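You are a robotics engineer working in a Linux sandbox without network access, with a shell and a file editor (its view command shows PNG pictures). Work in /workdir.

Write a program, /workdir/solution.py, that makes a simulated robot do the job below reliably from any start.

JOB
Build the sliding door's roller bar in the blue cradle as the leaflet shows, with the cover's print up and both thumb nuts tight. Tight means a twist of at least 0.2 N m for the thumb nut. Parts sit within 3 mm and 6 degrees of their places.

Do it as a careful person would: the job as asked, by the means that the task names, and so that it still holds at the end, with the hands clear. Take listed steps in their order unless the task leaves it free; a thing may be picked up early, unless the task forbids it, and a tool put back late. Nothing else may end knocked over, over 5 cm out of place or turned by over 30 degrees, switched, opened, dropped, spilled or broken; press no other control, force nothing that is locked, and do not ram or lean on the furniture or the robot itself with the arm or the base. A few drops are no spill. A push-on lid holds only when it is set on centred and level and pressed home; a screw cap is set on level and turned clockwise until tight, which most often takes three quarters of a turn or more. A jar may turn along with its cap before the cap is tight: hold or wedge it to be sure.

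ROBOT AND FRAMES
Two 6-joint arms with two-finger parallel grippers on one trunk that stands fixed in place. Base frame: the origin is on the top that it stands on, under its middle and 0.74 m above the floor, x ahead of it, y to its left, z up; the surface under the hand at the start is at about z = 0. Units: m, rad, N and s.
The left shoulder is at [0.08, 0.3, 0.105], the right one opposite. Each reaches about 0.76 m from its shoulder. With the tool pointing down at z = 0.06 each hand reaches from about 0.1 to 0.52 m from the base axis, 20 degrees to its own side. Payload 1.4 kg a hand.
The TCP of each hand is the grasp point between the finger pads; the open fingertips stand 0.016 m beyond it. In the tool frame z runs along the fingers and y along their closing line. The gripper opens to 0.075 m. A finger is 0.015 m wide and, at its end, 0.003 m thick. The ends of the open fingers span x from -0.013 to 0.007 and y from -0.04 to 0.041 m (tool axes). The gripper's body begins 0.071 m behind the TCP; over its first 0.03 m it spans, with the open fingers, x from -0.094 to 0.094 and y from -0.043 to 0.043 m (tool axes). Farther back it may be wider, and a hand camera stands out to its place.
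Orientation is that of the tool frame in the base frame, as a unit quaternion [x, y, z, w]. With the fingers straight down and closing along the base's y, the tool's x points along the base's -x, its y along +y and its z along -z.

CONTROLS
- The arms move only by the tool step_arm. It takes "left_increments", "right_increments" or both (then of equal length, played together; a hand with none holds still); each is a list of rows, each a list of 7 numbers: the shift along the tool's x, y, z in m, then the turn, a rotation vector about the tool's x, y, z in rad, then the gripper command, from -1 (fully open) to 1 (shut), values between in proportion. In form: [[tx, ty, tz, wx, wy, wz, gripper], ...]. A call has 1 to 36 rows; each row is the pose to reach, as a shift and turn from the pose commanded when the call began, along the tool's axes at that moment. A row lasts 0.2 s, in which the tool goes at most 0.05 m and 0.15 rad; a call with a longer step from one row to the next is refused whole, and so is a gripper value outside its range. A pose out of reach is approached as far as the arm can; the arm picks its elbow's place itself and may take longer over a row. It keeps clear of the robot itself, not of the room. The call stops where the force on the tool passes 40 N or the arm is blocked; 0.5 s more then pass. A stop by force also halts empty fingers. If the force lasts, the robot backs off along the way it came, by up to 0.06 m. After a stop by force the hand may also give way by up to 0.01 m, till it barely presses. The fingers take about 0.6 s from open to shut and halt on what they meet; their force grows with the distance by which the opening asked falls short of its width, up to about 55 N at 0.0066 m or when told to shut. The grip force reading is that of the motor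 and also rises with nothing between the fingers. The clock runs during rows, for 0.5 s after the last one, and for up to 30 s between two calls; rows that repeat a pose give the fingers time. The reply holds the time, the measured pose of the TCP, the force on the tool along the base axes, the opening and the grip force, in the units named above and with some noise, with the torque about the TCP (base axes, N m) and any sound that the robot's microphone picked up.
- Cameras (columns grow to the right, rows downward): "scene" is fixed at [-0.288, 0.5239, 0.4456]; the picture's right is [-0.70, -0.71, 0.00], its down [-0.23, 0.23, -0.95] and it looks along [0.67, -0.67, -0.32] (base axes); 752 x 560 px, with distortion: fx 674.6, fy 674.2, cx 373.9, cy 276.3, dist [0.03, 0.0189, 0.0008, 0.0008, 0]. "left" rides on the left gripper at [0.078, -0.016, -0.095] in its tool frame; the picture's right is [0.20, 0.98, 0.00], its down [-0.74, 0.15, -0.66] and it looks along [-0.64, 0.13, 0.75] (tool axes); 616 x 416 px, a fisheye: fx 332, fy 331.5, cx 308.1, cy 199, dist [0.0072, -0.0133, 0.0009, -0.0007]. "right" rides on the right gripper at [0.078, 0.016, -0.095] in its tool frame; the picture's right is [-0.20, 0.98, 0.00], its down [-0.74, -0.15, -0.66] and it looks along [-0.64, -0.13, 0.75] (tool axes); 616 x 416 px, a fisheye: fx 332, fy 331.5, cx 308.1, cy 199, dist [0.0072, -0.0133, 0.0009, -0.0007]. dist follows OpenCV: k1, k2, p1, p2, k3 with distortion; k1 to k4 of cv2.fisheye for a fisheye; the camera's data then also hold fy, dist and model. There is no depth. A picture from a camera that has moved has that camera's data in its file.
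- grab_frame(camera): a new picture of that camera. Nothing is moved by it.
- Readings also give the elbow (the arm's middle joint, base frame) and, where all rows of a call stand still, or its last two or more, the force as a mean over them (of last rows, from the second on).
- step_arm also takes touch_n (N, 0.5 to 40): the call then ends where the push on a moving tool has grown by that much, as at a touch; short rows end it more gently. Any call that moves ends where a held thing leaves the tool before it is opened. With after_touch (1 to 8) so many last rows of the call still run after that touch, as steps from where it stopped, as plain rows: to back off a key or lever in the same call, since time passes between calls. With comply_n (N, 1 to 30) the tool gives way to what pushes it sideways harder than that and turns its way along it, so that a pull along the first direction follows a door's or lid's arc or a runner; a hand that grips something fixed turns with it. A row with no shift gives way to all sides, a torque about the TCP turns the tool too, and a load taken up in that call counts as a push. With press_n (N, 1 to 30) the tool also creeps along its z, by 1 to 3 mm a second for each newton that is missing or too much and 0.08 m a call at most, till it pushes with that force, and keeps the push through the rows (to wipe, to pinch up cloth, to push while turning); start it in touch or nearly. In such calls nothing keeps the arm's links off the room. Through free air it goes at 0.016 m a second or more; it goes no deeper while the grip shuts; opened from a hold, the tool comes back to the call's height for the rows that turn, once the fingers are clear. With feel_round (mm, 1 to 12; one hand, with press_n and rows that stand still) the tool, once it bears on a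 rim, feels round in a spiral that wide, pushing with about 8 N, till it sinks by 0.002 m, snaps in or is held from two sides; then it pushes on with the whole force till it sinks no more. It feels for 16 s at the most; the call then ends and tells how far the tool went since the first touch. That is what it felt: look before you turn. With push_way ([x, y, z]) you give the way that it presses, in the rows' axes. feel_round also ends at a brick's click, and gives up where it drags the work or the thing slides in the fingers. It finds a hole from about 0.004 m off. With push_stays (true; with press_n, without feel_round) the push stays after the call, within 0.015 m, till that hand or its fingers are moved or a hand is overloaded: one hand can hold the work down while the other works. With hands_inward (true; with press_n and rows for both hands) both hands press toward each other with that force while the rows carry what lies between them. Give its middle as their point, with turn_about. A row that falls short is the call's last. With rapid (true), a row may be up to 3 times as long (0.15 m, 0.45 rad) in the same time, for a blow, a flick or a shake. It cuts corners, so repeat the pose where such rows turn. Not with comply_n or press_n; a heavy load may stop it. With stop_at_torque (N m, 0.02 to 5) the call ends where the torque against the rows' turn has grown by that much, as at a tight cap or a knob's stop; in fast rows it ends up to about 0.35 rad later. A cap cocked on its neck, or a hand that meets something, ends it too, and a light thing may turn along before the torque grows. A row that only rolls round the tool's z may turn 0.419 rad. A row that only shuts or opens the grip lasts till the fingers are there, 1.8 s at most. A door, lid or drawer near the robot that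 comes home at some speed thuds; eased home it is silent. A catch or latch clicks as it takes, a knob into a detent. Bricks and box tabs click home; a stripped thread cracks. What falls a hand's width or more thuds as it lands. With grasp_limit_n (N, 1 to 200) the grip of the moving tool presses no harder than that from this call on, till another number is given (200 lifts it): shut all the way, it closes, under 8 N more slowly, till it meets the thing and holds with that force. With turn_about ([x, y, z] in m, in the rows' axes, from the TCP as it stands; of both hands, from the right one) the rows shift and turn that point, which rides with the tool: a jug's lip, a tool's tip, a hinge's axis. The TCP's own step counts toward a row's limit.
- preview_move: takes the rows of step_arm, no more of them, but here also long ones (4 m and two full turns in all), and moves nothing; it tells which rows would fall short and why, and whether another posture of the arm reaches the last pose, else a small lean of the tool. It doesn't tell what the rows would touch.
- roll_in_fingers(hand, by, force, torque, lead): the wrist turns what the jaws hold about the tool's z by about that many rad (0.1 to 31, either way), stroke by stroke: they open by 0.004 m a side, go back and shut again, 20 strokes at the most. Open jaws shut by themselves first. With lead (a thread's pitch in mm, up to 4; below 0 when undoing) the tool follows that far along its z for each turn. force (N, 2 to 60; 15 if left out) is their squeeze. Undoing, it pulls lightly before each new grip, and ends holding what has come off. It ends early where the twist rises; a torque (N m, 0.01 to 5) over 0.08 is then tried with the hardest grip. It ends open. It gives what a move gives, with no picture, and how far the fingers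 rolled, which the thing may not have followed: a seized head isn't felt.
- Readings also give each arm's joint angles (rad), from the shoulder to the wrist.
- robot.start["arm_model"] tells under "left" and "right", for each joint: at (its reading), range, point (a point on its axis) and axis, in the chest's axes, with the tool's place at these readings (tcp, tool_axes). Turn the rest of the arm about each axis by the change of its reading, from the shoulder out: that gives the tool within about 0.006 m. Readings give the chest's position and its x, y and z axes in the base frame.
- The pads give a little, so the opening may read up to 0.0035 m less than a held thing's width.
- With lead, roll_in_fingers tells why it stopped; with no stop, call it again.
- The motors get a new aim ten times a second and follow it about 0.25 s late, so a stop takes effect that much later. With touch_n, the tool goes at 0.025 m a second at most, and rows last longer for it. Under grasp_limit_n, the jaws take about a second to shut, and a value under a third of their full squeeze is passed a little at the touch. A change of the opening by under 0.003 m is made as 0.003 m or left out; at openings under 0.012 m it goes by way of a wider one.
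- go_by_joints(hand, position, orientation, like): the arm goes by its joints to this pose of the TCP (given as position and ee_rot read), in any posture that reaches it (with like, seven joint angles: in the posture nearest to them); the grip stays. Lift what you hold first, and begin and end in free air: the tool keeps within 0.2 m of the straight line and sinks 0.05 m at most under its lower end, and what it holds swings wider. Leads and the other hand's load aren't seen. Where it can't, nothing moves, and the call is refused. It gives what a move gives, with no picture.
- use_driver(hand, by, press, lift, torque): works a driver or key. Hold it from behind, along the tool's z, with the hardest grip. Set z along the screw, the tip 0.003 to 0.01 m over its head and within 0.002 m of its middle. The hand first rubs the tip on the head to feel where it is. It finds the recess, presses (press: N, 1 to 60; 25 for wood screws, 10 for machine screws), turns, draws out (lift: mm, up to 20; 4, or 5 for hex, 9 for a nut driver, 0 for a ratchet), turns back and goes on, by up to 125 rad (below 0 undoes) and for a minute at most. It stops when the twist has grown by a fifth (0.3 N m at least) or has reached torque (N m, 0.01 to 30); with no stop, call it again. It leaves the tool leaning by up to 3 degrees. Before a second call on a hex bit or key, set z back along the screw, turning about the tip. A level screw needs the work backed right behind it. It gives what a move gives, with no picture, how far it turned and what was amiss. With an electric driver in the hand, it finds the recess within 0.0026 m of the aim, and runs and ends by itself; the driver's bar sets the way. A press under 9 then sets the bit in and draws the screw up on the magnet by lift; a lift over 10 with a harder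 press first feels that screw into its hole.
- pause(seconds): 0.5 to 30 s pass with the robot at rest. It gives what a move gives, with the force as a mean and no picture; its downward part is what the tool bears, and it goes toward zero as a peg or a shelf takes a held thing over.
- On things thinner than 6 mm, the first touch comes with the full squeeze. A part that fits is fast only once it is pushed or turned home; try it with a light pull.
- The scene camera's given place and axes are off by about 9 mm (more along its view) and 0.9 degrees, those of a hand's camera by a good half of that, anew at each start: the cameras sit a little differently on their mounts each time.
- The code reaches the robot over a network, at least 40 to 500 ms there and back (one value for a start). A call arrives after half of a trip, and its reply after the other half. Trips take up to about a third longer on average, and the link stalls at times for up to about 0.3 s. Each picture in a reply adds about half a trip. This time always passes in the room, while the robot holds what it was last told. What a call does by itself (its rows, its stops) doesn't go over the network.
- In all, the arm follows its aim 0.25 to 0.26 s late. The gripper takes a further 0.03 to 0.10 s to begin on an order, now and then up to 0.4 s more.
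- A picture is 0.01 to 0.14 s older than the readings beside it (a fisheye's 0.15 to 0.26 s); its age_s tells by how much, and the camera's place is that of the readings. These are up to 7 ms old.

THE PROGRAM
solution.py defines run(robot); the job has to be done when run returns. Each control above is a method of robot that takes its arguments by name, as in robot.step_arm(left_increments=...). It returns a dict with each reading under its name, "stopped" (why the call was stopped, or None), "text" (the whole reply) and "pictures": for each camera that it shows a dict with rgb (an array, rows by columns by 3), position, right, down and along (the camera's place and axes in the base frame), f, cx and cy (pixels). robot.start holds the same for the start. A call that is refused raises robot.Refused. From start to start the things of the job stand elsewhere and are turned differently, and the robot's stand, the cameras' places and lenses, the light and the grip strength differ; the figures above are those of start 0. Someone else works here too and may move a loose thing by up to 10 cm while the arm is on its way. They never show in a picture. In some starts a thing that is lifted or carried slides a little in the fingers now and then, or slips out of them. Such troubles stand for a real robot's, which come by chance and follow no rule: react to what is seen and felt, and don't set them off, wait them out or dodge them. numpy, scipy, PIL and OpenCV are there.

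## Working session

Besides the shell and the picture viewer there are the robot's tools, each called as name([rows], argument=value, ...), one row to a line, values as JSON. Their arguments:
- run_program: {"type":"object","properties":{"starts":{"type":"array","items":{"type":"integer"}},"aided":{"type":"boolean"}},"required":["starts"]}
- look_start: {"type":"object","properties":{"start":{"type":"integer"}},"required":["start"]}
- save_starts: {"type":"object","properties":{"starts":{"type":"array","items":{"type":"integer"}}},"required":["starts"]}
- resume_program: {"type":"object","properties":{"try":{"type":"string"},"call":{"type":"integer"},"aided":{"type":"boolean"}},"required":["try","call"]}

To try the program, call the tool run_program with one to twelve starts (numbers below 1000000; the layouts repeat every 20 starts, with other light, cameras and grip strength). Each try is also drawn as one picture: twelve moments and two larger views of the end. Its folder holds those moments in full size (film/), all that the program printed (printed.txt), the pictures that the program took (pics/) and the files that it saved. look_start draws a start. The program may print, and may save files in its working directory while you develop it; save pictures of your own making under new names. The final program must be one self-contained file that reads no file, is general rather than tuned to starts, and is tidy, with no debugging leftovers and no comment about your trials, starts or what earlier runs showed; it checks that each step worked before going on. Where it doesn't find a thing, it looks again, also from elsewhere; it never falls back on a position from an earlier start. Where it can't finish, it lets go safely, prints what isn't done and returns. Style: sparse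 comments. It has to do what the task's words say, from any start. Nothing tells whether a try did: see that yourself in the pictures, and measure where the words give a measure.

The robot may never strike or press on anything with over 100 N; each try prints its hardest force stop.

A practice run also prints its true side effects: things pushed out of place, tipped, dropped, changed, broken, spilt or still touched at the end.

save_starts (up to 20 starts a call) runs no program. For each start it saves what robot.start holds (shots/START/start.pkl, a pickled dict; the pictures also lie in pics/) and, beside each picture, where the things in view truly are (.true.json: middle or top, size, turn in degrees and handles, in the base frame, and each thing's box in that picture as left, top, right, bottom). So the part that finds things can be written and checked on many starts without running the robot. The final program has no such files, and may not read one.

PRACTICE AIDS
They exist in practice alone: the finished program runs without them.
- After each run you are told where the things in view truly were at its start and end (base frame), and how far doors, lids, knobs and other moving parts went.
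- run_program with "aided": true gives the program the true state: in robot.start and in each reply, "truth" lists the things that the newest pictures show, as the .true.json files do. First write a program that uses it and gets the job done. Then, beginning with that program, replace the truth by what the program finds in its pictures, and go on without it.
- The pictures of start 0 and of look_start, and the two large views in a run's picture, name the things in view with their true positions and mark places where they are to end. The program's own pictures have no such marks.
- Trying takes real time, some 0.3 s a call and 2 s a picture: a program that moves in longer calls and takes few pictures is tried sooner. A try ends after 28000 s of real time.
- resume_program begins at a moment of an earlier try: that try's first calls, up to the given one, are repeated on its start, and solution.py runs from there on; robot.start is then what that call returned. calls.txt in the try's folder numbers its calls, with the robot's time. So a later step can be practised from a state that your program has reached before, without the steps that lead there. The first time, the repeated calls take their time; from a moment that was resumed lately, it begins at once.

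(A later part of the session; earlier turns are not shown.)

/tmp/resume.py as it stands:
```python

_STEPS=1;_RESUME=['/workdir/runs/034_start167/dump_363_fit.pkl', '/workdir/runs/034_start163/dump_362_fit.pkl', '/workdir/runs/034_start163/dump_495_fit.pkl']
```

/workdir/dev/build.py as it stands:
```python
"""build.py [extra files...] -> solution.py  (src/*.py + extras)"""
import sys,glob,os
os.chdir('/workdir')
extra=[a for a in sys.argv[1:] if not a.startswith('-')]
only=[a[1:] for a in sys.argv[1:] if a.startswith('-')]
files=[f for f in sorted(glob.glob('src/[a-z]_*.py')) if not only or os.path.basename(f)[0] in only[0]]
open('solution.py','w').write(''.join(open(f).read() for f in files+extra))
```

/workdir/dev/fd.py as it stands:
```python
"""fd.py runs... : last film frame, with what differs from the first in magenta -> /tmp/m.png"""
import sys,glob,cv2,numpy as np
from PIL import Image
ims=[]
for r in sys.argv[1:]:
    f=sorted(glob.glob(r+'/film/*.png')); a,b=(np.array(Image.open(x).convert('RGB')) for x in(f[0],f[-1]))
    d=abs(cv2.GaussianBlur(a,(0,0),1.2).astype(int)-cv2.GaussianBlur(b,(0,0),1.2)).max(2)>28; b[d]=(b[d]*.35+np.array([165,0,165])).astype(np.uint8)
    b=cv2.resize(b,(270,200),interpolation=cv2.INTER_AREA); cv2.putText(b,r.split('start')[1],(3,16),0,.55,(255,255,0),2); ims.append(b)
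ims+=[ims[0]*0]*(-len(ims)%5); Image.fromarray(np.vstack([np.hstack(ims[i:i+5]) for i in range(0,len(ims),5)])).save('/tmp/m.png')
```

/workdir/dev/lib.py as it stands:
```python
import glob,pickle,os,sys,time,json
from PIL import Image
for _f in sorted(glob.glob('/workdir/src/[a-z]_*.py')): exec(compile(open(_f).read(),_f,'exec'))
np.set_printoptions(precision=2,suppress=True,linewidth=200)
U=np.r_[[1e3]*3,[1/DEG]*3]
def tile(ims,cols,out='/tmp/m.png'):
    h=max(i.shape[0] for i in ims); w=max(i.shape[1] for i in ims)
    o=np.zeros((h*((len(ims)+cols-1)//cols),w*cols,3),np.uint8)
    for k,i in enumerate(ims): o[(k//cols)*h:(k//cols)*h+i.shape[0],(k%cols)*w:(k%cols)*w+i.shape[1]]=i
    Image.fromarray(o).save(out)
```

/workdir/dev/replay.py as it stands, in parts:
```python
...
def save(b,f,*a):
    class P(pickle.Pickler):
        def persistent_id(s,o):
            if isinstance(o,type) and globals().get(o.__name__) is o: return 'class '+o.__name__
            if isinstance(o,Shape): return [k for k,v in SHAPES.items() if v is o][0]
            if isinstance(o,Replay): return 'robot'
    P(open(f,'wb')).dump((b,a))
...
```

View /tmp/m.png

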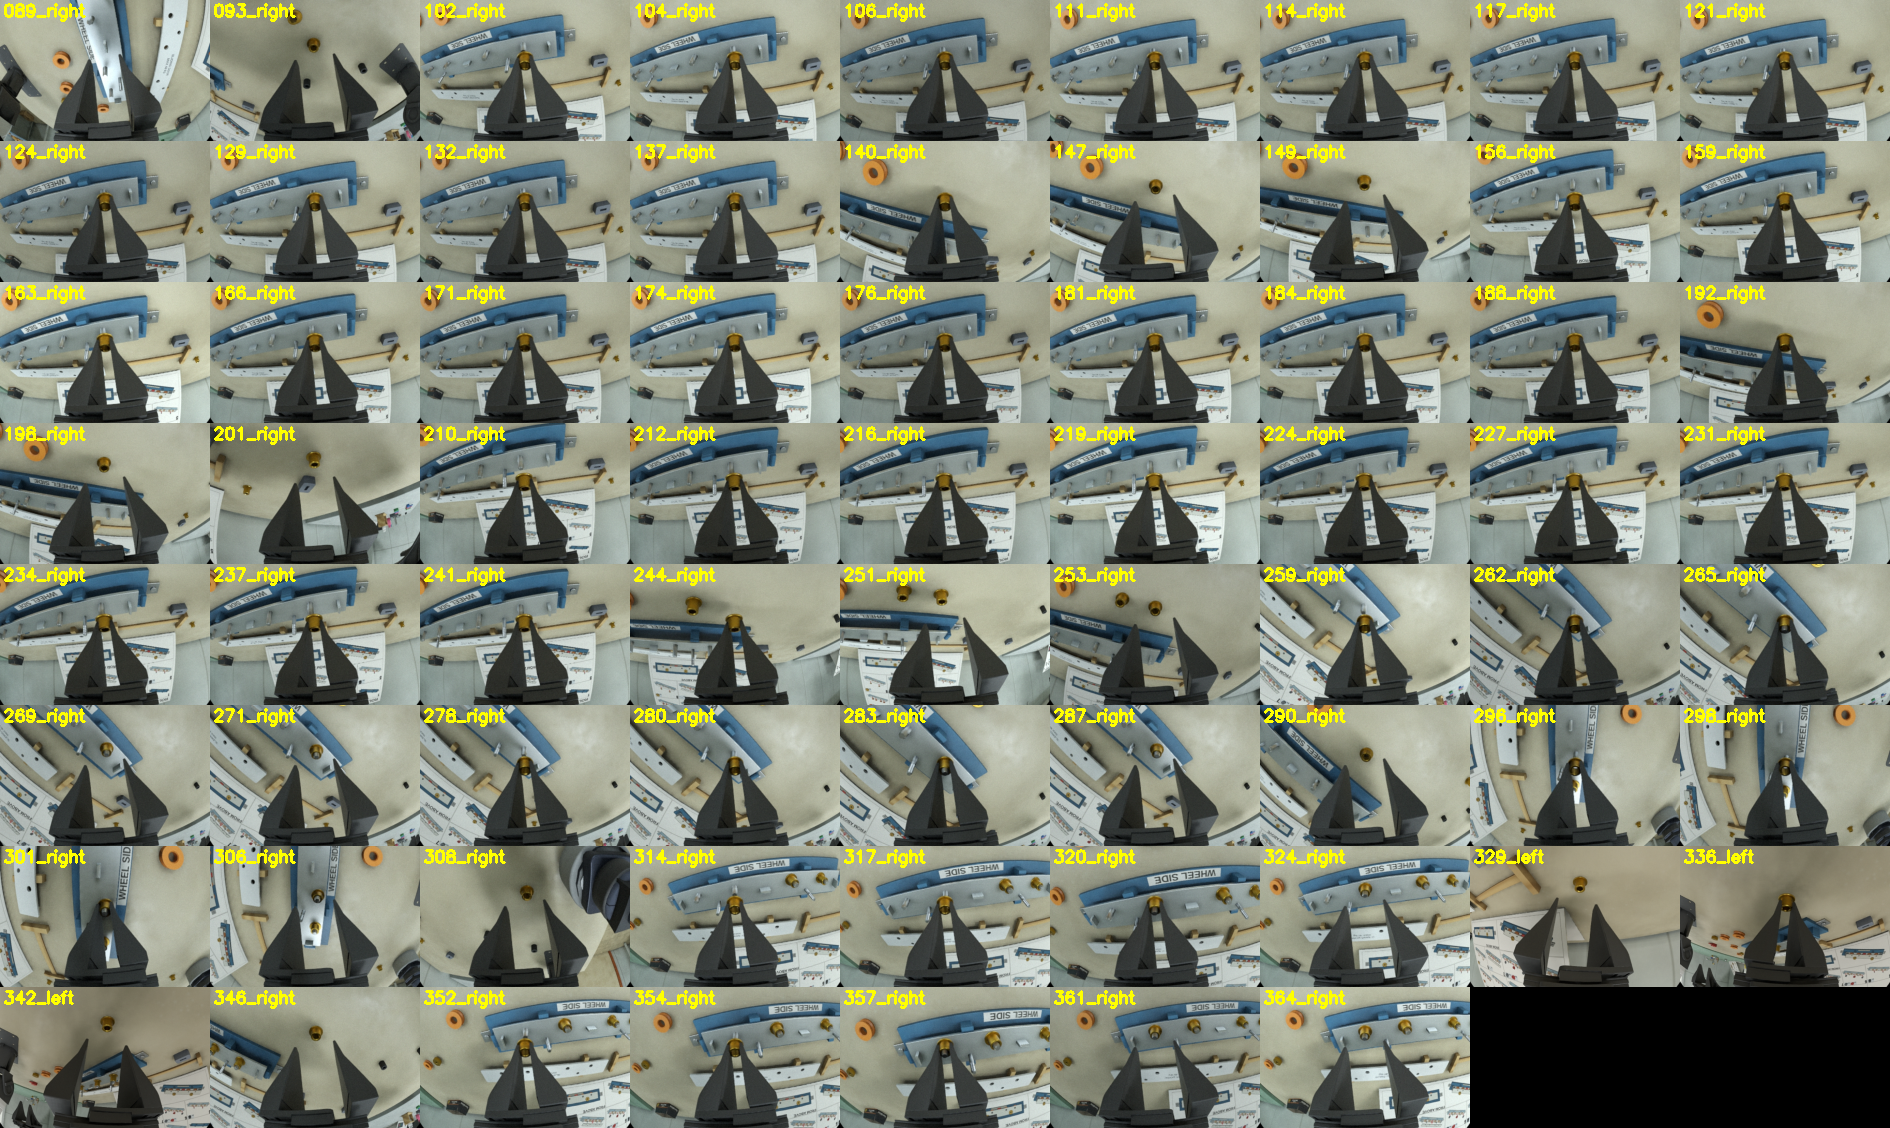

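```bash
cd /workdir && python3 - <<'E'
from PIL import Image
import numpy as np,cv2
ims=[]
for n in (104,106,163,216,269,287,306,324,361,364):
    im=np.array(Image.open('runs/037_start188/pics/%03d_right.png'%n).convert('RGB'))[60:230,215:405]
    im=cv2.resize(im,None,fx=2,fy=2,interpolation=cv2.INTER_CUBIC); cv2.putText(im,str(n),(3,16),0,.55,(255,255,0),2); ims.append(im)
Image.fromarray(np.vstack([np.hstack(ims[:5]),np.hstack(ims[5:])])).save('/tmp/m.png')
E
cat dev/mk.sh dev/x_debug.py dev/replay.py; sed -n 395,568p solution.py
```

```text
#!/bin/bash
# mk.sh [dump files to resume from] : build solution.py with the debug harness
cd /workdir
if [ $# -gt 0 ]; then python3 -c "
import sys,os; print('\n_STEPS=%s;_RESUME=%r'%(os.environ.get('N',99),[os.path.abspath(f) for f in sys.argv[1:]]))" "$@" > /tmp/resume.py; python3 dev/build.py /tmp/resume.py dev/x_debug.py; else python3 dev/build.py dev/x_debug.py; fi
python3 -m py_compile solution.py


import pickle, os, time, traceback, functools
np.set_printoptions(precision=1,suppress=True,linewidth=220)
_U=np.r_[[1e3]*3,[1/DEG]*3]; _F=None; _S=dict(depth=0,pic=dict(left=0,right=0),calls=0,t=0,truth={},snaps=[])
def _log(*a):
    global _F
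    _F=_F or open('log.txt','w',buffering=1); print('  '*_S['depth']+' '.join(str(x) for x in a),file=_F)
def _fmt(x):
    if isinstance(x,Arm): return x.side[0].upper()
    if isinstance(x,Thing): return '%s%s'%(x.kind,'(held)' if x.holder else (x.pose[:3,3]*1e3).round().astype(int))
    if isinstance(x,Step): return '%s@%s'%(x.kind,(x.seat[:2,3]*1e3).round().astype(int))
    if isinstance(x,np.ndarray) and x.shape==(4,4): return 'T%s'%(x[:3,3]*1e3).round().astype(int)
    if isinstance(x,np.ndarray): return str(x.round(2).tolist()) if x.size<=6 else 'arr'
    if isinstance(x,(float,np.floating)): return '%.3g'%x
    if isinstance(x,list) and len(x)>5: return ''
    if isinstance(x,(tuple,list)): return '('+' '.join(_fmt(y) for y in x[:8])+')'
    if isinstance(x,dict):
        a=_S['arm']; near=sorted(x,key=lambda t:norm((t.pose if t.holder else inv(a.hand())@t.pose)[:3,3])-t.shape.radius/2-(t.holder is not None))[:3]
        return '{'+' '.join('%s:%.2f'%(k.kind,x[k]) for k in near)+'}'
    return 'fn' if callable(x) else '' if isinstance(x,View) else str(x)
class _Rec:
    def __init__(s,robot): s.r=robot; s.start=robot.start; s.Refused=robot.Refused; s.log=[('start',{},s.slim(robot.start))]
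    def slim(s,d):
        d=dict(d); d['pictures']={k:{a:b for a,b in p.items() if a!='rgb'} for k,p in (d.get('pictures') or {}).items()}; return d
    def __getattr__(s,name):
        def f(**kw):
            try: d=getattr(s.r,name)(**kw)
            except s.Refused as e: _log('REFUSED',name,e); raise
            s.log.append((name,kw,s.slim(d))); _S['calls']+=1; _S['t']=d.get('time',_S['t'])
            if name=='grab_frame': _S['pic'][kw['camera']]+=1; _S['truth']=d.get('truth') or []
            opts={k:v for k,v in kw.items() if 'increments' not in k and k!='push_way'}
            if name not in('grab_frame','go_by_joints') and (d['stopped'] or set(opts)-{'touch_n','grasp_limit_n','stop_at_torque'} or 'reach' in d['text'] or 'heard' in d['text']):
                side='left' if 'left_increments' in kw or kw.get('hand')=='left' else 'right'
                _log('#%d'%_S['calls'],name,opts,'F',d[side+'_wrist_force'],'T',d[side+'_ft_torque'][2],'w',d[side+'_grip_width'],'|',' / '.join(l for l in d['text'].split('\n') if not l.startswith(('left_','right_','chest','time','left joints','right joints')))[:400])
            return d
        return f
def _wrap(cls,name,nest=True,after=None):
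    f=getattr(cls,name)
    def g(self,*a,**kw):
        head='%s %s'%(name,' '.join([_fmt(x) for x in a]+['%s=%s'%(k,_fmt(v)) for k,v in kw.items()]))
        if nest: _log('[%d #%d] %s'%(_S['t'],_S['calls'],head)); _S['depth']+=1
        try: r=f(self,*a,**kw)
        finally: _S['depth']-=nest
        extra=after(self,r,*a) if after else ''
        _log(*(['  ->',_fmt(r),extra] if nest else [head,'->',_fmt(r),extra])); return r
    setattr(cls,name,g)
_absorb=Scene.absorb
def _snap(self,view):
    v=copy.copy(view); v.rgb=v.colours=None; v.blobs=[]; st=(v,self.arms,self.things,self.cov.astype(np.float32))
    pickle.dump((_S['calls'],view.arm.side,_S['pic'][view.arm.side],pickle.dumps(_plain(st))),_S.setdefault('sf',None) or _S.__setitem__('sf',open('snaps.pkl','wb')) or _S['sf']); _S['sf'].flush()
    _S['arm']=view.arm; before=view.arm.hand_at(view.q,view.slack); T={t:t.pose.copy() for t in self.things}; r=_absorb(self,view)
    _S['jump']=offset(inv(before)@view.arm.hand_at(view.q,view.slack))*_U; _S['new']=[_fmt(t) for t in self.things if t not in T]; _S['gone']=[_fmt(t) for t in T if t not in self.things]
    h=view.arm.held; _S['slid']=(np.kron(np.eye(2),h.pose[:3,:3])@offset(inv(T[h])@h.pose))*_U if h in T else ''
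    return r
def _plain(st):
    v,arms,things,cov=st
    return dict(view={k:x for k,x in vars(v).items() if k!='arm'},arms=[{k:x for k,x in vars(a).items() if k not in('held','chain')} for a in arms],cov=cov,
                things=[dict({k:x for k,x in vars(t).items() if k not in('shape','holder','step','setbacks')},holder=t.holder and t.holder.side) for t in things])
Scene.absorb=_snap
_wrap(Mover,'look',False,lambda s,r,a:'#%d jump %s'%(_S['calls'],_S['jump'])+''.join(' %s %s'%(k,_S[k]) for k in('slid','new','gone') if len(_S[k])))
_wrap(Mover,'arrive',False,lambda s,r,a,h,*_:'miss %s'%(np.r_[a.hand()[:3,3]-h[:3,3],offset(inv(h)@a.hand())[3:]]*_U))
_wrap(Mover,'travel',False); _wrap(Scene,'refind',False)
_wrap(Builder,'plan',False,lambda s,r,st:'pitch %d lean %d'%(round(-np.arcsin(r.hand[2,0])/DEG),round(np.arcsin(r.hand[2,1])/DEG))+('' if r.grip<0 else ' width %d'%(GRIPS[st.kind].widths[r[3]]*1e3)))
for _n in _NESTED if '_NESTED' in dir() else ('survey','fit','grasp','insert','set_down','put_aside','tighten','rake'): _wrap(Builder,_n,True,(lambda s,r,p:'width %.1f'%(p.arm.width*1e3)) if _n=='grasp' else None)
def _after(name,f):
    g=getattr(Builder,name)
    def h(s,*a,**k):
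        held=[(x.held,x.held.pose) for x in s.arms if x.held]; r=g(s,*a,**k); f(s,r,held,*a); return r
    setattr(Builder,name,h)
_after('line_up',lambda s,r,h,arm,step:r and _log('hover',arm.held.miss(s.goal(step))*_U))
_after('lower',lambda s,r,h,arm,goal,force=12:_log('down' if force<20 else 'pressed',arm.held.miss(goal)*_U))
_after('watch',lambda s,r,h,arm:_log('dropped') if not r else (abs(offset(h[0][0].pose@inv(h[0][1]))*_U)>[2,2,2,5,5,5]).any() and _log('slipped',offset(h[0][0].pose@inv(h[0][1]))*_U))
_after('check',lambda s,r,h,arm,t,step:_log('released',t.miss(s.goal(step))*_U,r))
_after('follow_nut',lambda s,r,h,arm,t,g:_log('nut',t.miss(s.goal(s.steps[0]))[:3]*1e3,len(r)))
_co=Builder.carry_out
def _co2(s,step):
    try: return _co(s,step)
    except Exception: _log(traceback.format_exc()); raise
Builder.carry_out=_co2
class _P(pickle.Pickler):
    def persistent_id(s,o):
        if isinstance(o,type) and globals().get(o.__name__) is o: return 'class '+o.__name__
        if isinstance(o,Shape): return [k for k,v in SHAPES.items() if v is o][0]
        if isinstance(o,_Rec): return 'robot'
        if isinstance(o,np.ndarray) and o.ndim==3 and o.dtype==np.uint8: return 'rgb'
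def _dump(b,tag,*a):
    _S['dumps']=_S.get('dumps',0)+(tag!='fit')
    if _S['dumps']<8 or tag=='fit':
        with open('dump_%d_%s.pkl'%(_S['calls'],tag),'wb') as f: _P(f).dump((b,a))
def _on(cls,name,bad):
    f=getattr(cls,name)
    def g(self,*a,**kw):
        r=f(self,*a,**kw)
        if bad(r): _dump(self,name,*a)
        return r
    setattr(cls,name,g)
_on(Mover,'arrive',lambda r:not r); _on(Builder,'plan',lambda r:r.cost>12)
_fit=Builder.fit
def _fit2(self,step):
    _dump(self,'fit',STEPS.index(step)); return _fit(self,step)
Builder.fit=_fit2
class _L(pickle.Unpickler):
    def persistent_load(s,k): return globals()[k[6:]] if k.startswith('class ') else SHAPES.get(k)
_run=run
if '_RESUME' in dir():
    def _run(R):
        f,=[f for f in _RESUME if np.allclose(_L(open(f,'rb')).load()[0].arms[1].q,np.array(R.start['right_joint angles'])[ACTIVE],atol=0.004)
            and np.allclose(_L(open(f,'rb')).load()[0].arms[0].q,np.array(R.start['left_joint angles'])[ACTIVE],atol=0.004)]
        b,(k,)=_L(open(f,'rb')).load(); b.robot=R; b.scene.views=[]; vars(b.scene).setdefault('lost',{}); [vars(t).setdefault('given_up',False) for t in b.scene.things]; [vars(a).setdefault('headings',[-50,-30,-15,0,12]) for a in b.arms]; _log('resumed',f); b.steps=STEPS[k:k+_STEPS]; b.time=R.start['time']; b.assemble(); print(len(b.steps),'left')
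def run(robot):
    R=_Rec(robot); t=time.process_time()
    try: _run(R)
    except Exception: _log(traceback.format_exc()); print(traceback.format_exc()[-600:])
    print('calls',_S['calls'],'pics',sum(_S['pic'].values()),'sim',round(_S['t']),'cpu',round(time.process_time()-t)); pickle.dump(R.log,open('log.pkl','wb'))
"""replay(run, upto=None): runs src against a recorded try; returns the builder as it is when the record (or upto calls) ends"""
import sys; sys.path.insert(0,'/workdir/dev')
from snap import *
class End(BaseException): pass
class Replay:
    class Refused(Exception): pass
    def __init__(s,run,upto=None):
        s.run=run; s.L=pickle.load(open(run+'/log.pkl','rb')); s.k=0; s.upto=upto or len(s.L)-1; s.n=dict(left=0,right=0,scene=0)
        s.start=s.L[0][2]
        for c,p in s.start['pictures'].items(): p['rgb']=pic(run,0,c)
    def __getattr__(s,name):
        def f(**kw):
            if s.k>=s.upto: raise End
            s.k+=1; n,a,d=s.L[s.k]
            if n!=name: print('diverged at',s.k,name,n); raise End
            for c,p in d['pictures'].items(): s.n[c]+=1; d=dict(d,pictures={c:dict(p,rgb=pic(s.run,s.n[c],c))})
            return d
        return f
def save(b,f,*a):
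    class P(pickle.Pickler):
        def persistent_id(s,o):
            if isinstance(o,type) and globals().get(o.__name__) is o: return 'class '+o.__name__
            if isinstance(o,Shape): return [k for k,v in SHAPES.items() if v is o][0]
            if isinstance(o,Replay): return 'robot'
    P(open(f,'wb')).dump((b,a))
if __name__=='__main__':
    for run in sys.argv[1:]:
        R=Replay(run); arrive=Mover.arrive
        def hook(self,*a,**k):
            r=arrive(self,*a,**k)
            if not r: save(self,run+'/dump_%d_arrive.pkl'%R.k,*a); print(run,R.k,'arrive failed')
            return r
        fit=Builder.fit
        def hook2(self,step):
            save(self,run+'/dump_%d_fit.pkl'%R.k,STEPS.index(step)); return fit(self,step)
        Mover.arrive=hook; Builder.fit=hook2
        try: globals()['run']=run; b=Builder(R); b.survey(); [b.fit(s) for s in STEPS]
        except End: pass
        Mover.arrive=arrive; Builder.fit=fit
        lines = cv2.morphologyEx(self.tones()[..., 0], cv2.MORPH_BLACKHAT, np.ones((7, 7)))
        return np.percentile(lines[row, column], 80)

    def hidden(self):
        return cv2.dilate(sum(self.silhouette(*part) for part in self.gripper()), np.ones((5, 5))) > 0

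    def ground_tones(self):
        pixels = grid(np.arange(4, self.corner[0], 8), np.arange(4, self.corner[1], 8))
        column, row = pixels[norm(self.ground(pixels, 0)[:, :2] - [0.3, 0]) < 0.3].T
        return self.tones()[row, column][~self.hidden()[row, column]]

    def classify(self):
        """Sorts the pixels by colour, taking the table's colour as the reference."""
        tone, hidden = self.tones(), self.hidden()
        light, red, blue = np.moveaxis(tone - self.arm.table.astype(np.float32), -1, 0)
        hue, strength = np.degrees(np.arctan2(-blue, red)), np.hypot(red, blue)
        self.colours = np.select(
            [hidden, (strength > 0.42) & (hue > 65) & (hue < 100), (strength > 0.3) & (hue > 20) & (hue < 63),
             (strength > 0.4) & (abs(hue) < 20), (red < -0.3) & (blue > 0.2), (light < -0.75) & (strength < 0.36),
             (blue - red > 0.11) & (strength < 0.4), strength < 0.13],
            [HIDDEN, BRASS, ORANGE, RED, BLUE, BLACK, GREY, TABLE], OTHER).astype(np.uint8)
        self.colours[:2] = self.colours[-2:] = self.colours[:, :2] = self.colours[:, -2:] = HIDDEN
        # Shadows change brightness only, so brightness counts less in finding edges.
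        shade = unit(np.exp([self.arm.table[1], 0, self.arm.table[2]]))
        self.mix = (np.eye(3) - 0.7 * np.outer(shade, shade)).astype(np.float32)
        self.blobs = self.find_blobs()

    def patches(self, colour):
        mask = (self.colours == colour) | (self.colours == BLACK) & (colour == GREY)
        mask = cv2.morphologyEx(mask.astype(np.uint8), cv2.MORPH_OPEN, np.ones((3, 3)))
        return cv2.findContours(mask, cv2.RETR_EXTERNAL, cv2.CHAIN_APPROX_NONE)[0]

    def find_blobs(self):
        found = []
        for colour in (BRASS, ORANGE, RED, BLACK, GREY):
            for contour in self.patches(colour):
                if not 30 < cv2.contourArea(cv2.convexHull(contour)) < min(20000, 1.5 * cv2.contourArea(contour)):
                    continue
                edge = contour[:, 0]
                outward = unit(edge - edge.mean(0))
                column, row = np.clip(edge + 3 * outward + 0.5, 0, self.corner).astype(int).T
                around = self.colours[row, column]
                if (around == HIDDEN).mean() < 0.03:
                    found.append(Blob(colour, [edge + 0.7 * outward], (around == TABLE).mean()))
        return found

    def find_edges(self, image, pixels, normals, reach):
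        """How far along each normal the best edge lies, and its contrast."""
        steps = np.arange(-np.ceil(reach) - 2.5, np.ceil(reach) + 2.6, 0.5)
        profile = 0
        for aside in (-1.5, -0.5, 0.5, 1.5):
            line = pixels[:, None] + normals[:, None] * steps[:, None] + (normals[:, ::-1] * [aside, -aside])[:, None]
            profile += cv2.remap(image, line.astype(np.float32), None, cv2.INTER_LINEAR, None, cv2.BORDER_REPLICATE)
        rise = 2 * (profile[:, 3:-1] - profile[:, 1:-3]) + profile[:, 4:] - profile[:, :-4]
        rise, steps = norm(rise @ self.mix) / 16, steps[3:-3]
        before, here, after = rise[:, :-2], rise[:, 1:-1], rise[:, 2:]
        merit = ((here >= before) & (here > after)) * np.sqrt(here) * np.exp(-0.5 * (steps / reach) ** 2)
        best = np.arange(len(pixels)), merit.argmax(1)
        fine = 0.25 * (before - after)[best] / np.minimum((before - 2 * here + after)[best], -1e-6)
        return steps[best[1]] + np.clip(fine, -0.5, 0.5), here[best] * (merit[best] > 0)


# ---------------------------------------------------------------- arms

# An arm's errors: its stand, joint zeros, give under friction, sag under weight, play, camera mount.
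STAND, ZERO, GIVE, SAG, PLAY, MOUNT = (slice(k, k + 6) for k in range(0, 36, 6))
ERROR_MEAN = np.r_[0, 0, 0, 0, -0.011, 0, np.zeros(6), 0.42, 0, 0, 0.05, 0.2, 0.1, 0, 0, 0, 0.01, 0.012, np.zeros(13)]
ERROR_SPREAD = np.r_[[0.004] * 3, [0.007] * 3, 0.025, 0.012, 0.012, [0.045] * 3, 0.15, 0.08, 0.08, 0.1, 0.15, 0.3,
                     0, 0.001, 0.001, 0.004, 0.004, 0, [0.0012] * 3, [0.0025] * 3, 0.0035, 0.0035, 0.007, [0.006] * 3]
LAGS = np.array([[-7, -24, -19, -12, -8, -9], [7, 16, 14, 12, 10, 9]]) * 0.001
OPEN = 0.075


class Arm:
    """Readings, commanded posture and estimated errors of one arm."""

    def __init__(self, start, side):
        self.side, self.inward = side, -1 if side == "left" else 1
        self.chain = Chain(start["arm_model"][side], np.array(start["chest position"]))
        self.errors, self.at, self.table = ERROR_MEAN.copy(), None, None
        self.grip, self.held, self.holding = -1.0, None, None
        self.park, self.headings = None, [-50, -30, -15, 0, 12]
        self.lags, self.ways = LAGS.copy(), np.ones(6, int)
        self.read(start)
        self.aim = self.noted = self.q
        picture = start["pictures"][side]
        axes = Rotation.from_matrix(np.array([picture[key] for key in ("right", "down", "along")]).T).as_matrix()
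        self.camera = inv(self.chain.tool(self.q)) @ frame(picture["position"], axes)

    def read(self, reply):
        q = np.array(reply[self.side + "_joint angles"])[ACTIVE]
        tool, slope = self.chain.tool(q), self.chain.jacobian(q)[:3]
        miss = (reply[self.side + "_position"] - tool[:3, 3]) @ tool[:3, :3]
        self.q = q + slope.T @ np.linalg.solve(slope @ slope.T + 0.01 * np.eye(3), miss)
        self.width = reply[self.side + "_grip_width"]
        self.force = np.array(reply[self.side + "_wrist_force"])

    def holds(self):
        return abs(self.width - self.holding[1]) < 2.5 * MM

    def mount(self):
        return self.camera @ nudge(self.errors[MOUNT])

    def stand(self):
        return frame(self.chain.foot) @ nudge(self.errors[STAND]) @ frame(-self.chain.foot)

    def bending(self, q, slack=0.0):
        e = self.errors
        return e[ZERO] + e[GIVE] * slack + e[SAG] * self.chain.weight(q) + e[PLAY]

    def hand_at(self, q, slack=0.0):
        """Where the tool truly is at these joint readings."""
        return self.stand() @ self.chain.tool(q + self.bending(q, slack))

    def hand(self):
        return self.hand_at(self.q, self.q - self.aim)

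    def posture(self, hand, slack=0.0):
        """Joint readings at which the tool truly has this pose."""
        q = self.chain.solve(inv(self.stand()) @ hand)
        return q - self.bending(q - self.errors[ZERO], slack)

    def slope(self, q, slack):
        """How the true tool pose follows the errors."""
        joints = self.chain.jacobian(q + self.bending(q, slack))
        stand = adjoint(inv(self.hand_at(q, slack)) @ frame(self.chain.foot))
        return np.hstack([stand, joints, joints * slack, joints * self.chain.weight(q), joints, np.zeros((6, 6))])


# ---------------------------------------------------------------- what is known

# Shares of a thing's outline that have to show.
SEEN, WELL_SEEN = 0.57, 0.7
UPRIGHT = np.array([0, 0, 0.1 * MM, 0.002, 0.002, 0])
KINDS_OF = {colour: [kind for kind in SMALL if SHAPES[kind].colour == colour]
            for colour in (BRASS, ORANGE, RED, BLACK, GREY)}


class Thing:
    """Its pose is in the base frame or, while an arm holds it, in that arm's tool frame."""

    def __init__(self, kind, pose, shape=None, holder=None):
        self.kind, self.pose, self.shape, self.holder = kind, pose, shape or SHAPES[kind], holder
        self.at, self.fitted, self.sightings, self.nearest = None, False, 0, np.inf
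        self.setbacks, self.given_up = collections.Counter(), False

    def placed(self):
        return self.holder.hand() @ self.pose if self.holder else self.pose

    def turn_at(self, goal):
        """The turn, of those that leave its shape the same, that takes the goal nearest to its pose."""
        yaw, step = yaw_of(inv(goal) @ self.placed()), 2 * np.pi / (self.shape.turns or 1e6)
        return flat(0, 0, 0, step * round(yaw / step))

    def miss(self, goal):
        return offset(inv(goal @ self.turn_at(goal)) @ self.placed())


class Estimate:
    """One Kalman filter over both arms' errors and the poses of all things."""

    def __init__(self, arms):
        self.arms, self.things = arms, []
        self.cov = np.diag(np.tile(ERROR_SPREAD, 2) ** 2)
        for k, arm in enumerate(arms):
            arm.at = np.arange(36) + 36 * k

    def all(self, *kinds):
        return [thing for thing in self.things if thing.kind in kinds]

    def add(self, thing, spread):
        thing.at = len(self.cov) + np.arange(6)
        self.things.append(thing)
        self.cov = np.pad(self.cov, (0, 6))
```

View /tmp/m.png

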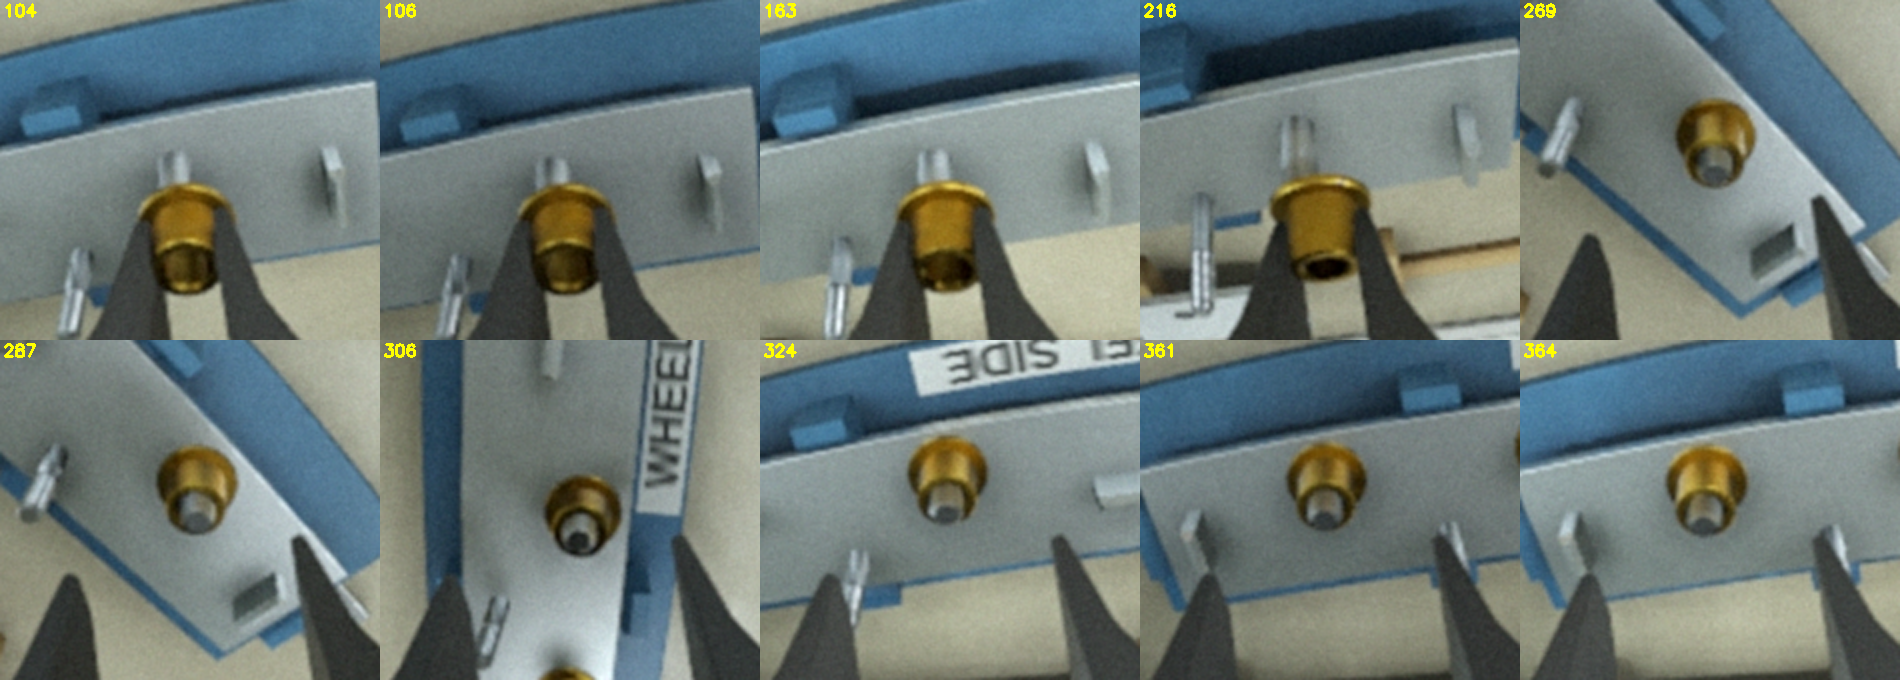

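```bash
cd /workdir && printf '\nSTEPS_ALL=STEPS\n_oi=Builder.__init__\ndef _ni(s,r):\n    _oi(s,r); s.steps=s.steps[:5]\nBuilder.__init__=_ni\n' > /tmp/short.py && python3 dev/build.py /tmp/short.py dev/x_debug.py && cat dev/snap.py; python3 dev/fd.py runs/037_*
```

```text
"""snap helpers: state(run,call) -> (scene, view) as before that picture was absorbed"""
import sys; sys.path.insert(0,'/workdir/dev')
from lib import *
_C={}; RES=1
def snaps(run):
    if run not in _C:
        f=open(run+'/snaps.pkl','rb'); S=[]
        while True:
            try: S.append(pickle.load(f))
            except Exception: break
        _C[run]=S,pickle.load(open(run+'/log.pkl','rb'))
    return _C[run]
def pic(run,k,side):
    return np.array(Image.open(sorted(glob.glob('%s/pics/*_%s.png'%(run,side)),key=lambda f:int(f.split('/')[-1].split('_')[0]))[k-os.path.exists(run+'/dump_0_fit.pkl')*RES]).convert('RGB'))
def state(run,call):
    S,L=snaps(run); c,side,k,b=[s for s in S if s[0]==call][-1]; d=pickle.loads(b)
    arms=[Arm(L[0][2],s) for s in('left','right')] if 'arm_model' in L[0][2] and len(L[0][2]['pictures'])>1 else dump(glob.glob(run+'/dump_0_fit.pkl')[0])[0].arms; W=Scene(arms); A={a.side:a for a in arms}
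    for a,x in zip(arms,d['arms']): vars(a).update(x)
    W.cov=d['cov'].astype(float)
    for x in d['things']:
        t=Thing(x['kind'],x['pose']); vars(t).update(x); t.setbacks=collections.Counter(); t.holder=A.get(x['holder']); W.things.append(t)
        if t.holder: t.holder.held=t
    v=View.__new__(View); vars(v).update(d['view']); v.arm=A[side]; v.rgb=pic(run,k,side); v.classify(); return W,v
def dump(f):
    class P(pickle.Unpickler):
        def persistent_load(s,k): return globals()[k[6:]] if k.startswith('class ') else SHAPES.get(k)
        def find_class(s,m,n): return globals()[n] if n in('Builder','Arm','Chain','Scene','Thing','View','Blob','Step','Plan') else super().find_class(m,n)
    r=P(open(f,'rb')).load()
    for t in r[0].scene.things: vars(t).setdefault('given_up',False)
    vars(r[0].scene).setdefault('lost',{})
    for a in r[0].arms: vars(a).setdefault('headings',[-50,-30,-15,0,12])
    return r
def overlay(W,v,scale=3,at=None,half=(100,70),dots=True):
    im=cv2.resize(np.ascontiguousarray(v.rgb),None,fx=scale,fy=scale,interpolation=cv2.INTER_CUBIC); B=W.blockers(v)
    for sh,T in B if dots else []:
        i,o=W.visible_edges(v,sh,T,B)
        for (u,w),oo in zip(v.project(apply(T,sh.points[i])),o):
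            if oo or sh not in(PALM,*FINGERS.values()): cv2.circle(im,(int(((u+.5)*scale-.5)*16),int(((w+.5)*scale-.5)*16)),max(12,5*scale),(0,255,0) if oo else (255,0,255),-1,cv2.LINE_AA,4)
    if at is not None:
        u,w=np.clip(v.project(apply(inv(v.pose),at)),half,v.corner-half).astype(int); im=im[(w-half[1])*scale:(w+half[1])*scale,(u-half[0])*scale:(u+half[0])*scale]
    return np.ascontiguousarray(im[::-1,::-1])
def tcp(v): return apply(v.arm.hand_at(v.q,v.slack),PAD)
if __name__=='__main__':
    a=sys.argv; run=a[1]; scale=int(a[2]); ims=[]; raw='raw' in a
    for c in [x for x in a[3:] if x.isdigit()]:
        W,v=state(run,int(c)); f=W.absorb(v); print(c,' '.join('%s:%.2f'%(t.kind,x) for t,x in f.items()))
        ims.append(overlay(W,v,scale,tcp(v) if scale>1 else None,(320//scale,220//scale),not raw))
    tile(ims,2)
```

View /tmp/m.png

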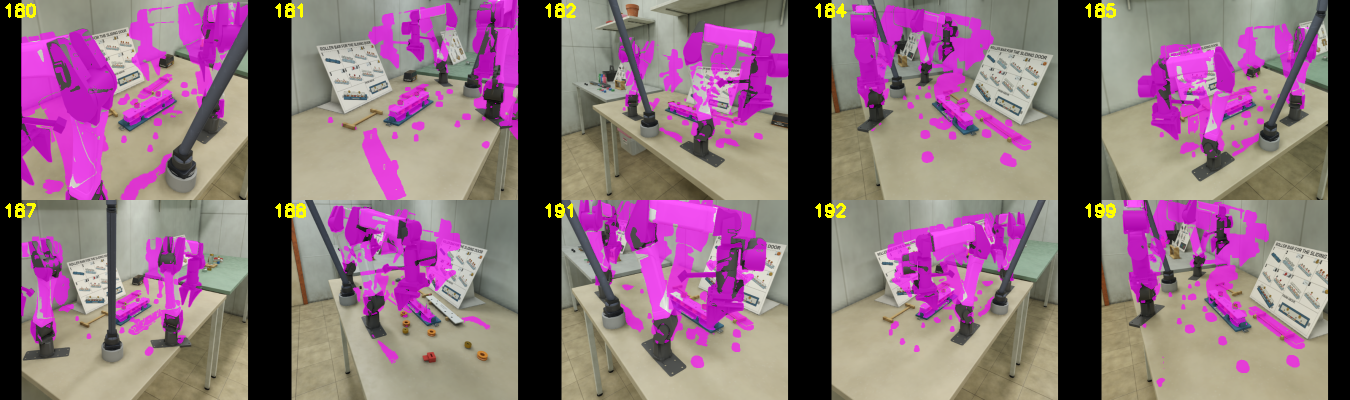

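run_program(starts=[188], aided=true)

```text
start 188: the program ran to its end; ended at 395 s after 159 calls; force stops 0; side effects: none; picture: runs/038_start188/film.png
truly, at the start (base frame, m): axle plate middle [0.256, -0.111, 0.023], turned 102.0 degrees; flanged bush middle [0.352, 0.151, 0.008], turned -47.0 degrees; grooved wheel middle [0.275, -0.479, 0.006], turned 93.0 degrees; flanged bush middle [0.101, 0.025, 0.008], turned -108.0 degrees; grooved wheel middle [0.206, -0.365, 0.006], turned -42.0 degrees; flanged bush middle [0.502, 0.108, 0.008], turned 171.0 degrees; grooved wheel middle [0.233, -0.28, 0.006], turned -169.0 degrees; flanged bush middle [0.124, 0.069, 0.008], turned 149.0 degrees; grooved wheel middle [0.369, -0.681, 0.006], turned 71.0 degrees; spacer sleeve middle [0.115, 0.169, 0.008], turned 171.0 degrees; end buffer middle [0.396, 0.002, 0.008], turned -178.0 degrees; end buffer middle [0.407, 0.191, 0.008], turned 114.0 degrees; track guide middle [0.182, -0.606, 0.008], turned -105.0 degrees; cover plate middle [0.442, -0.329, 0.016], turned -95.0 degrees; thumb nut middle [0.175, -0.42, 0.007], turned 11.0 degrees; thumb nut middle [0.361, -0.614, 0.007], turned 16.0 degrees
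truly, at the end (base frame, m): axle plate middle [0.33, -0.249, 0.042], turned -90.0 degrees; flanged bush middle [0.319, -0.295, 0.036], turned -75.0 degrees; grooved wheel middle [0.275, -0.479, 0.006], turned 93.0 degrees; flanged bush middle [0.319, -0.145, 0.036], turned 178.0 degrees; grooved wheel middle [0.206, -0.365, 0.006], turned -42.0 degrees; flanged bush middle [0.32, -0.354, 0.036], turned 80.0 degrees; grooved wheel middle [0.233, -0.28, 0.006], turned -169.0 degrees; flanged bush middle [0.319, -0.205, 0.036], turned 154.0 degrees; grooved wheel middle [0.369, -0.681, 0.006], turned 71.0 degrees; spacer sleeve middle [0.115, 0.169, 0.008], turned 171.0 degrees; end buffer middle [0.396, 0.002, 0.008], turned -178.0 degrees; end buffer middle [0.407, 0.191, 0.008], turned 114.0 degrees; track guide middle [0.182, -0.606, 0.008], turned -105.0 degrees; cover plate middle [0.442, -0.329, 0.016], turned -95.0 degrees; thumb nut middle [0.175, -0.42, 0.007], turned 11.0 degrees; thumb nut middle [0.361, -0.614, 0.007], turned 16.0 degrees
The roller bar is built and both nuts are tight.
calls 159 pics 50 sim 395 cpu 29
```

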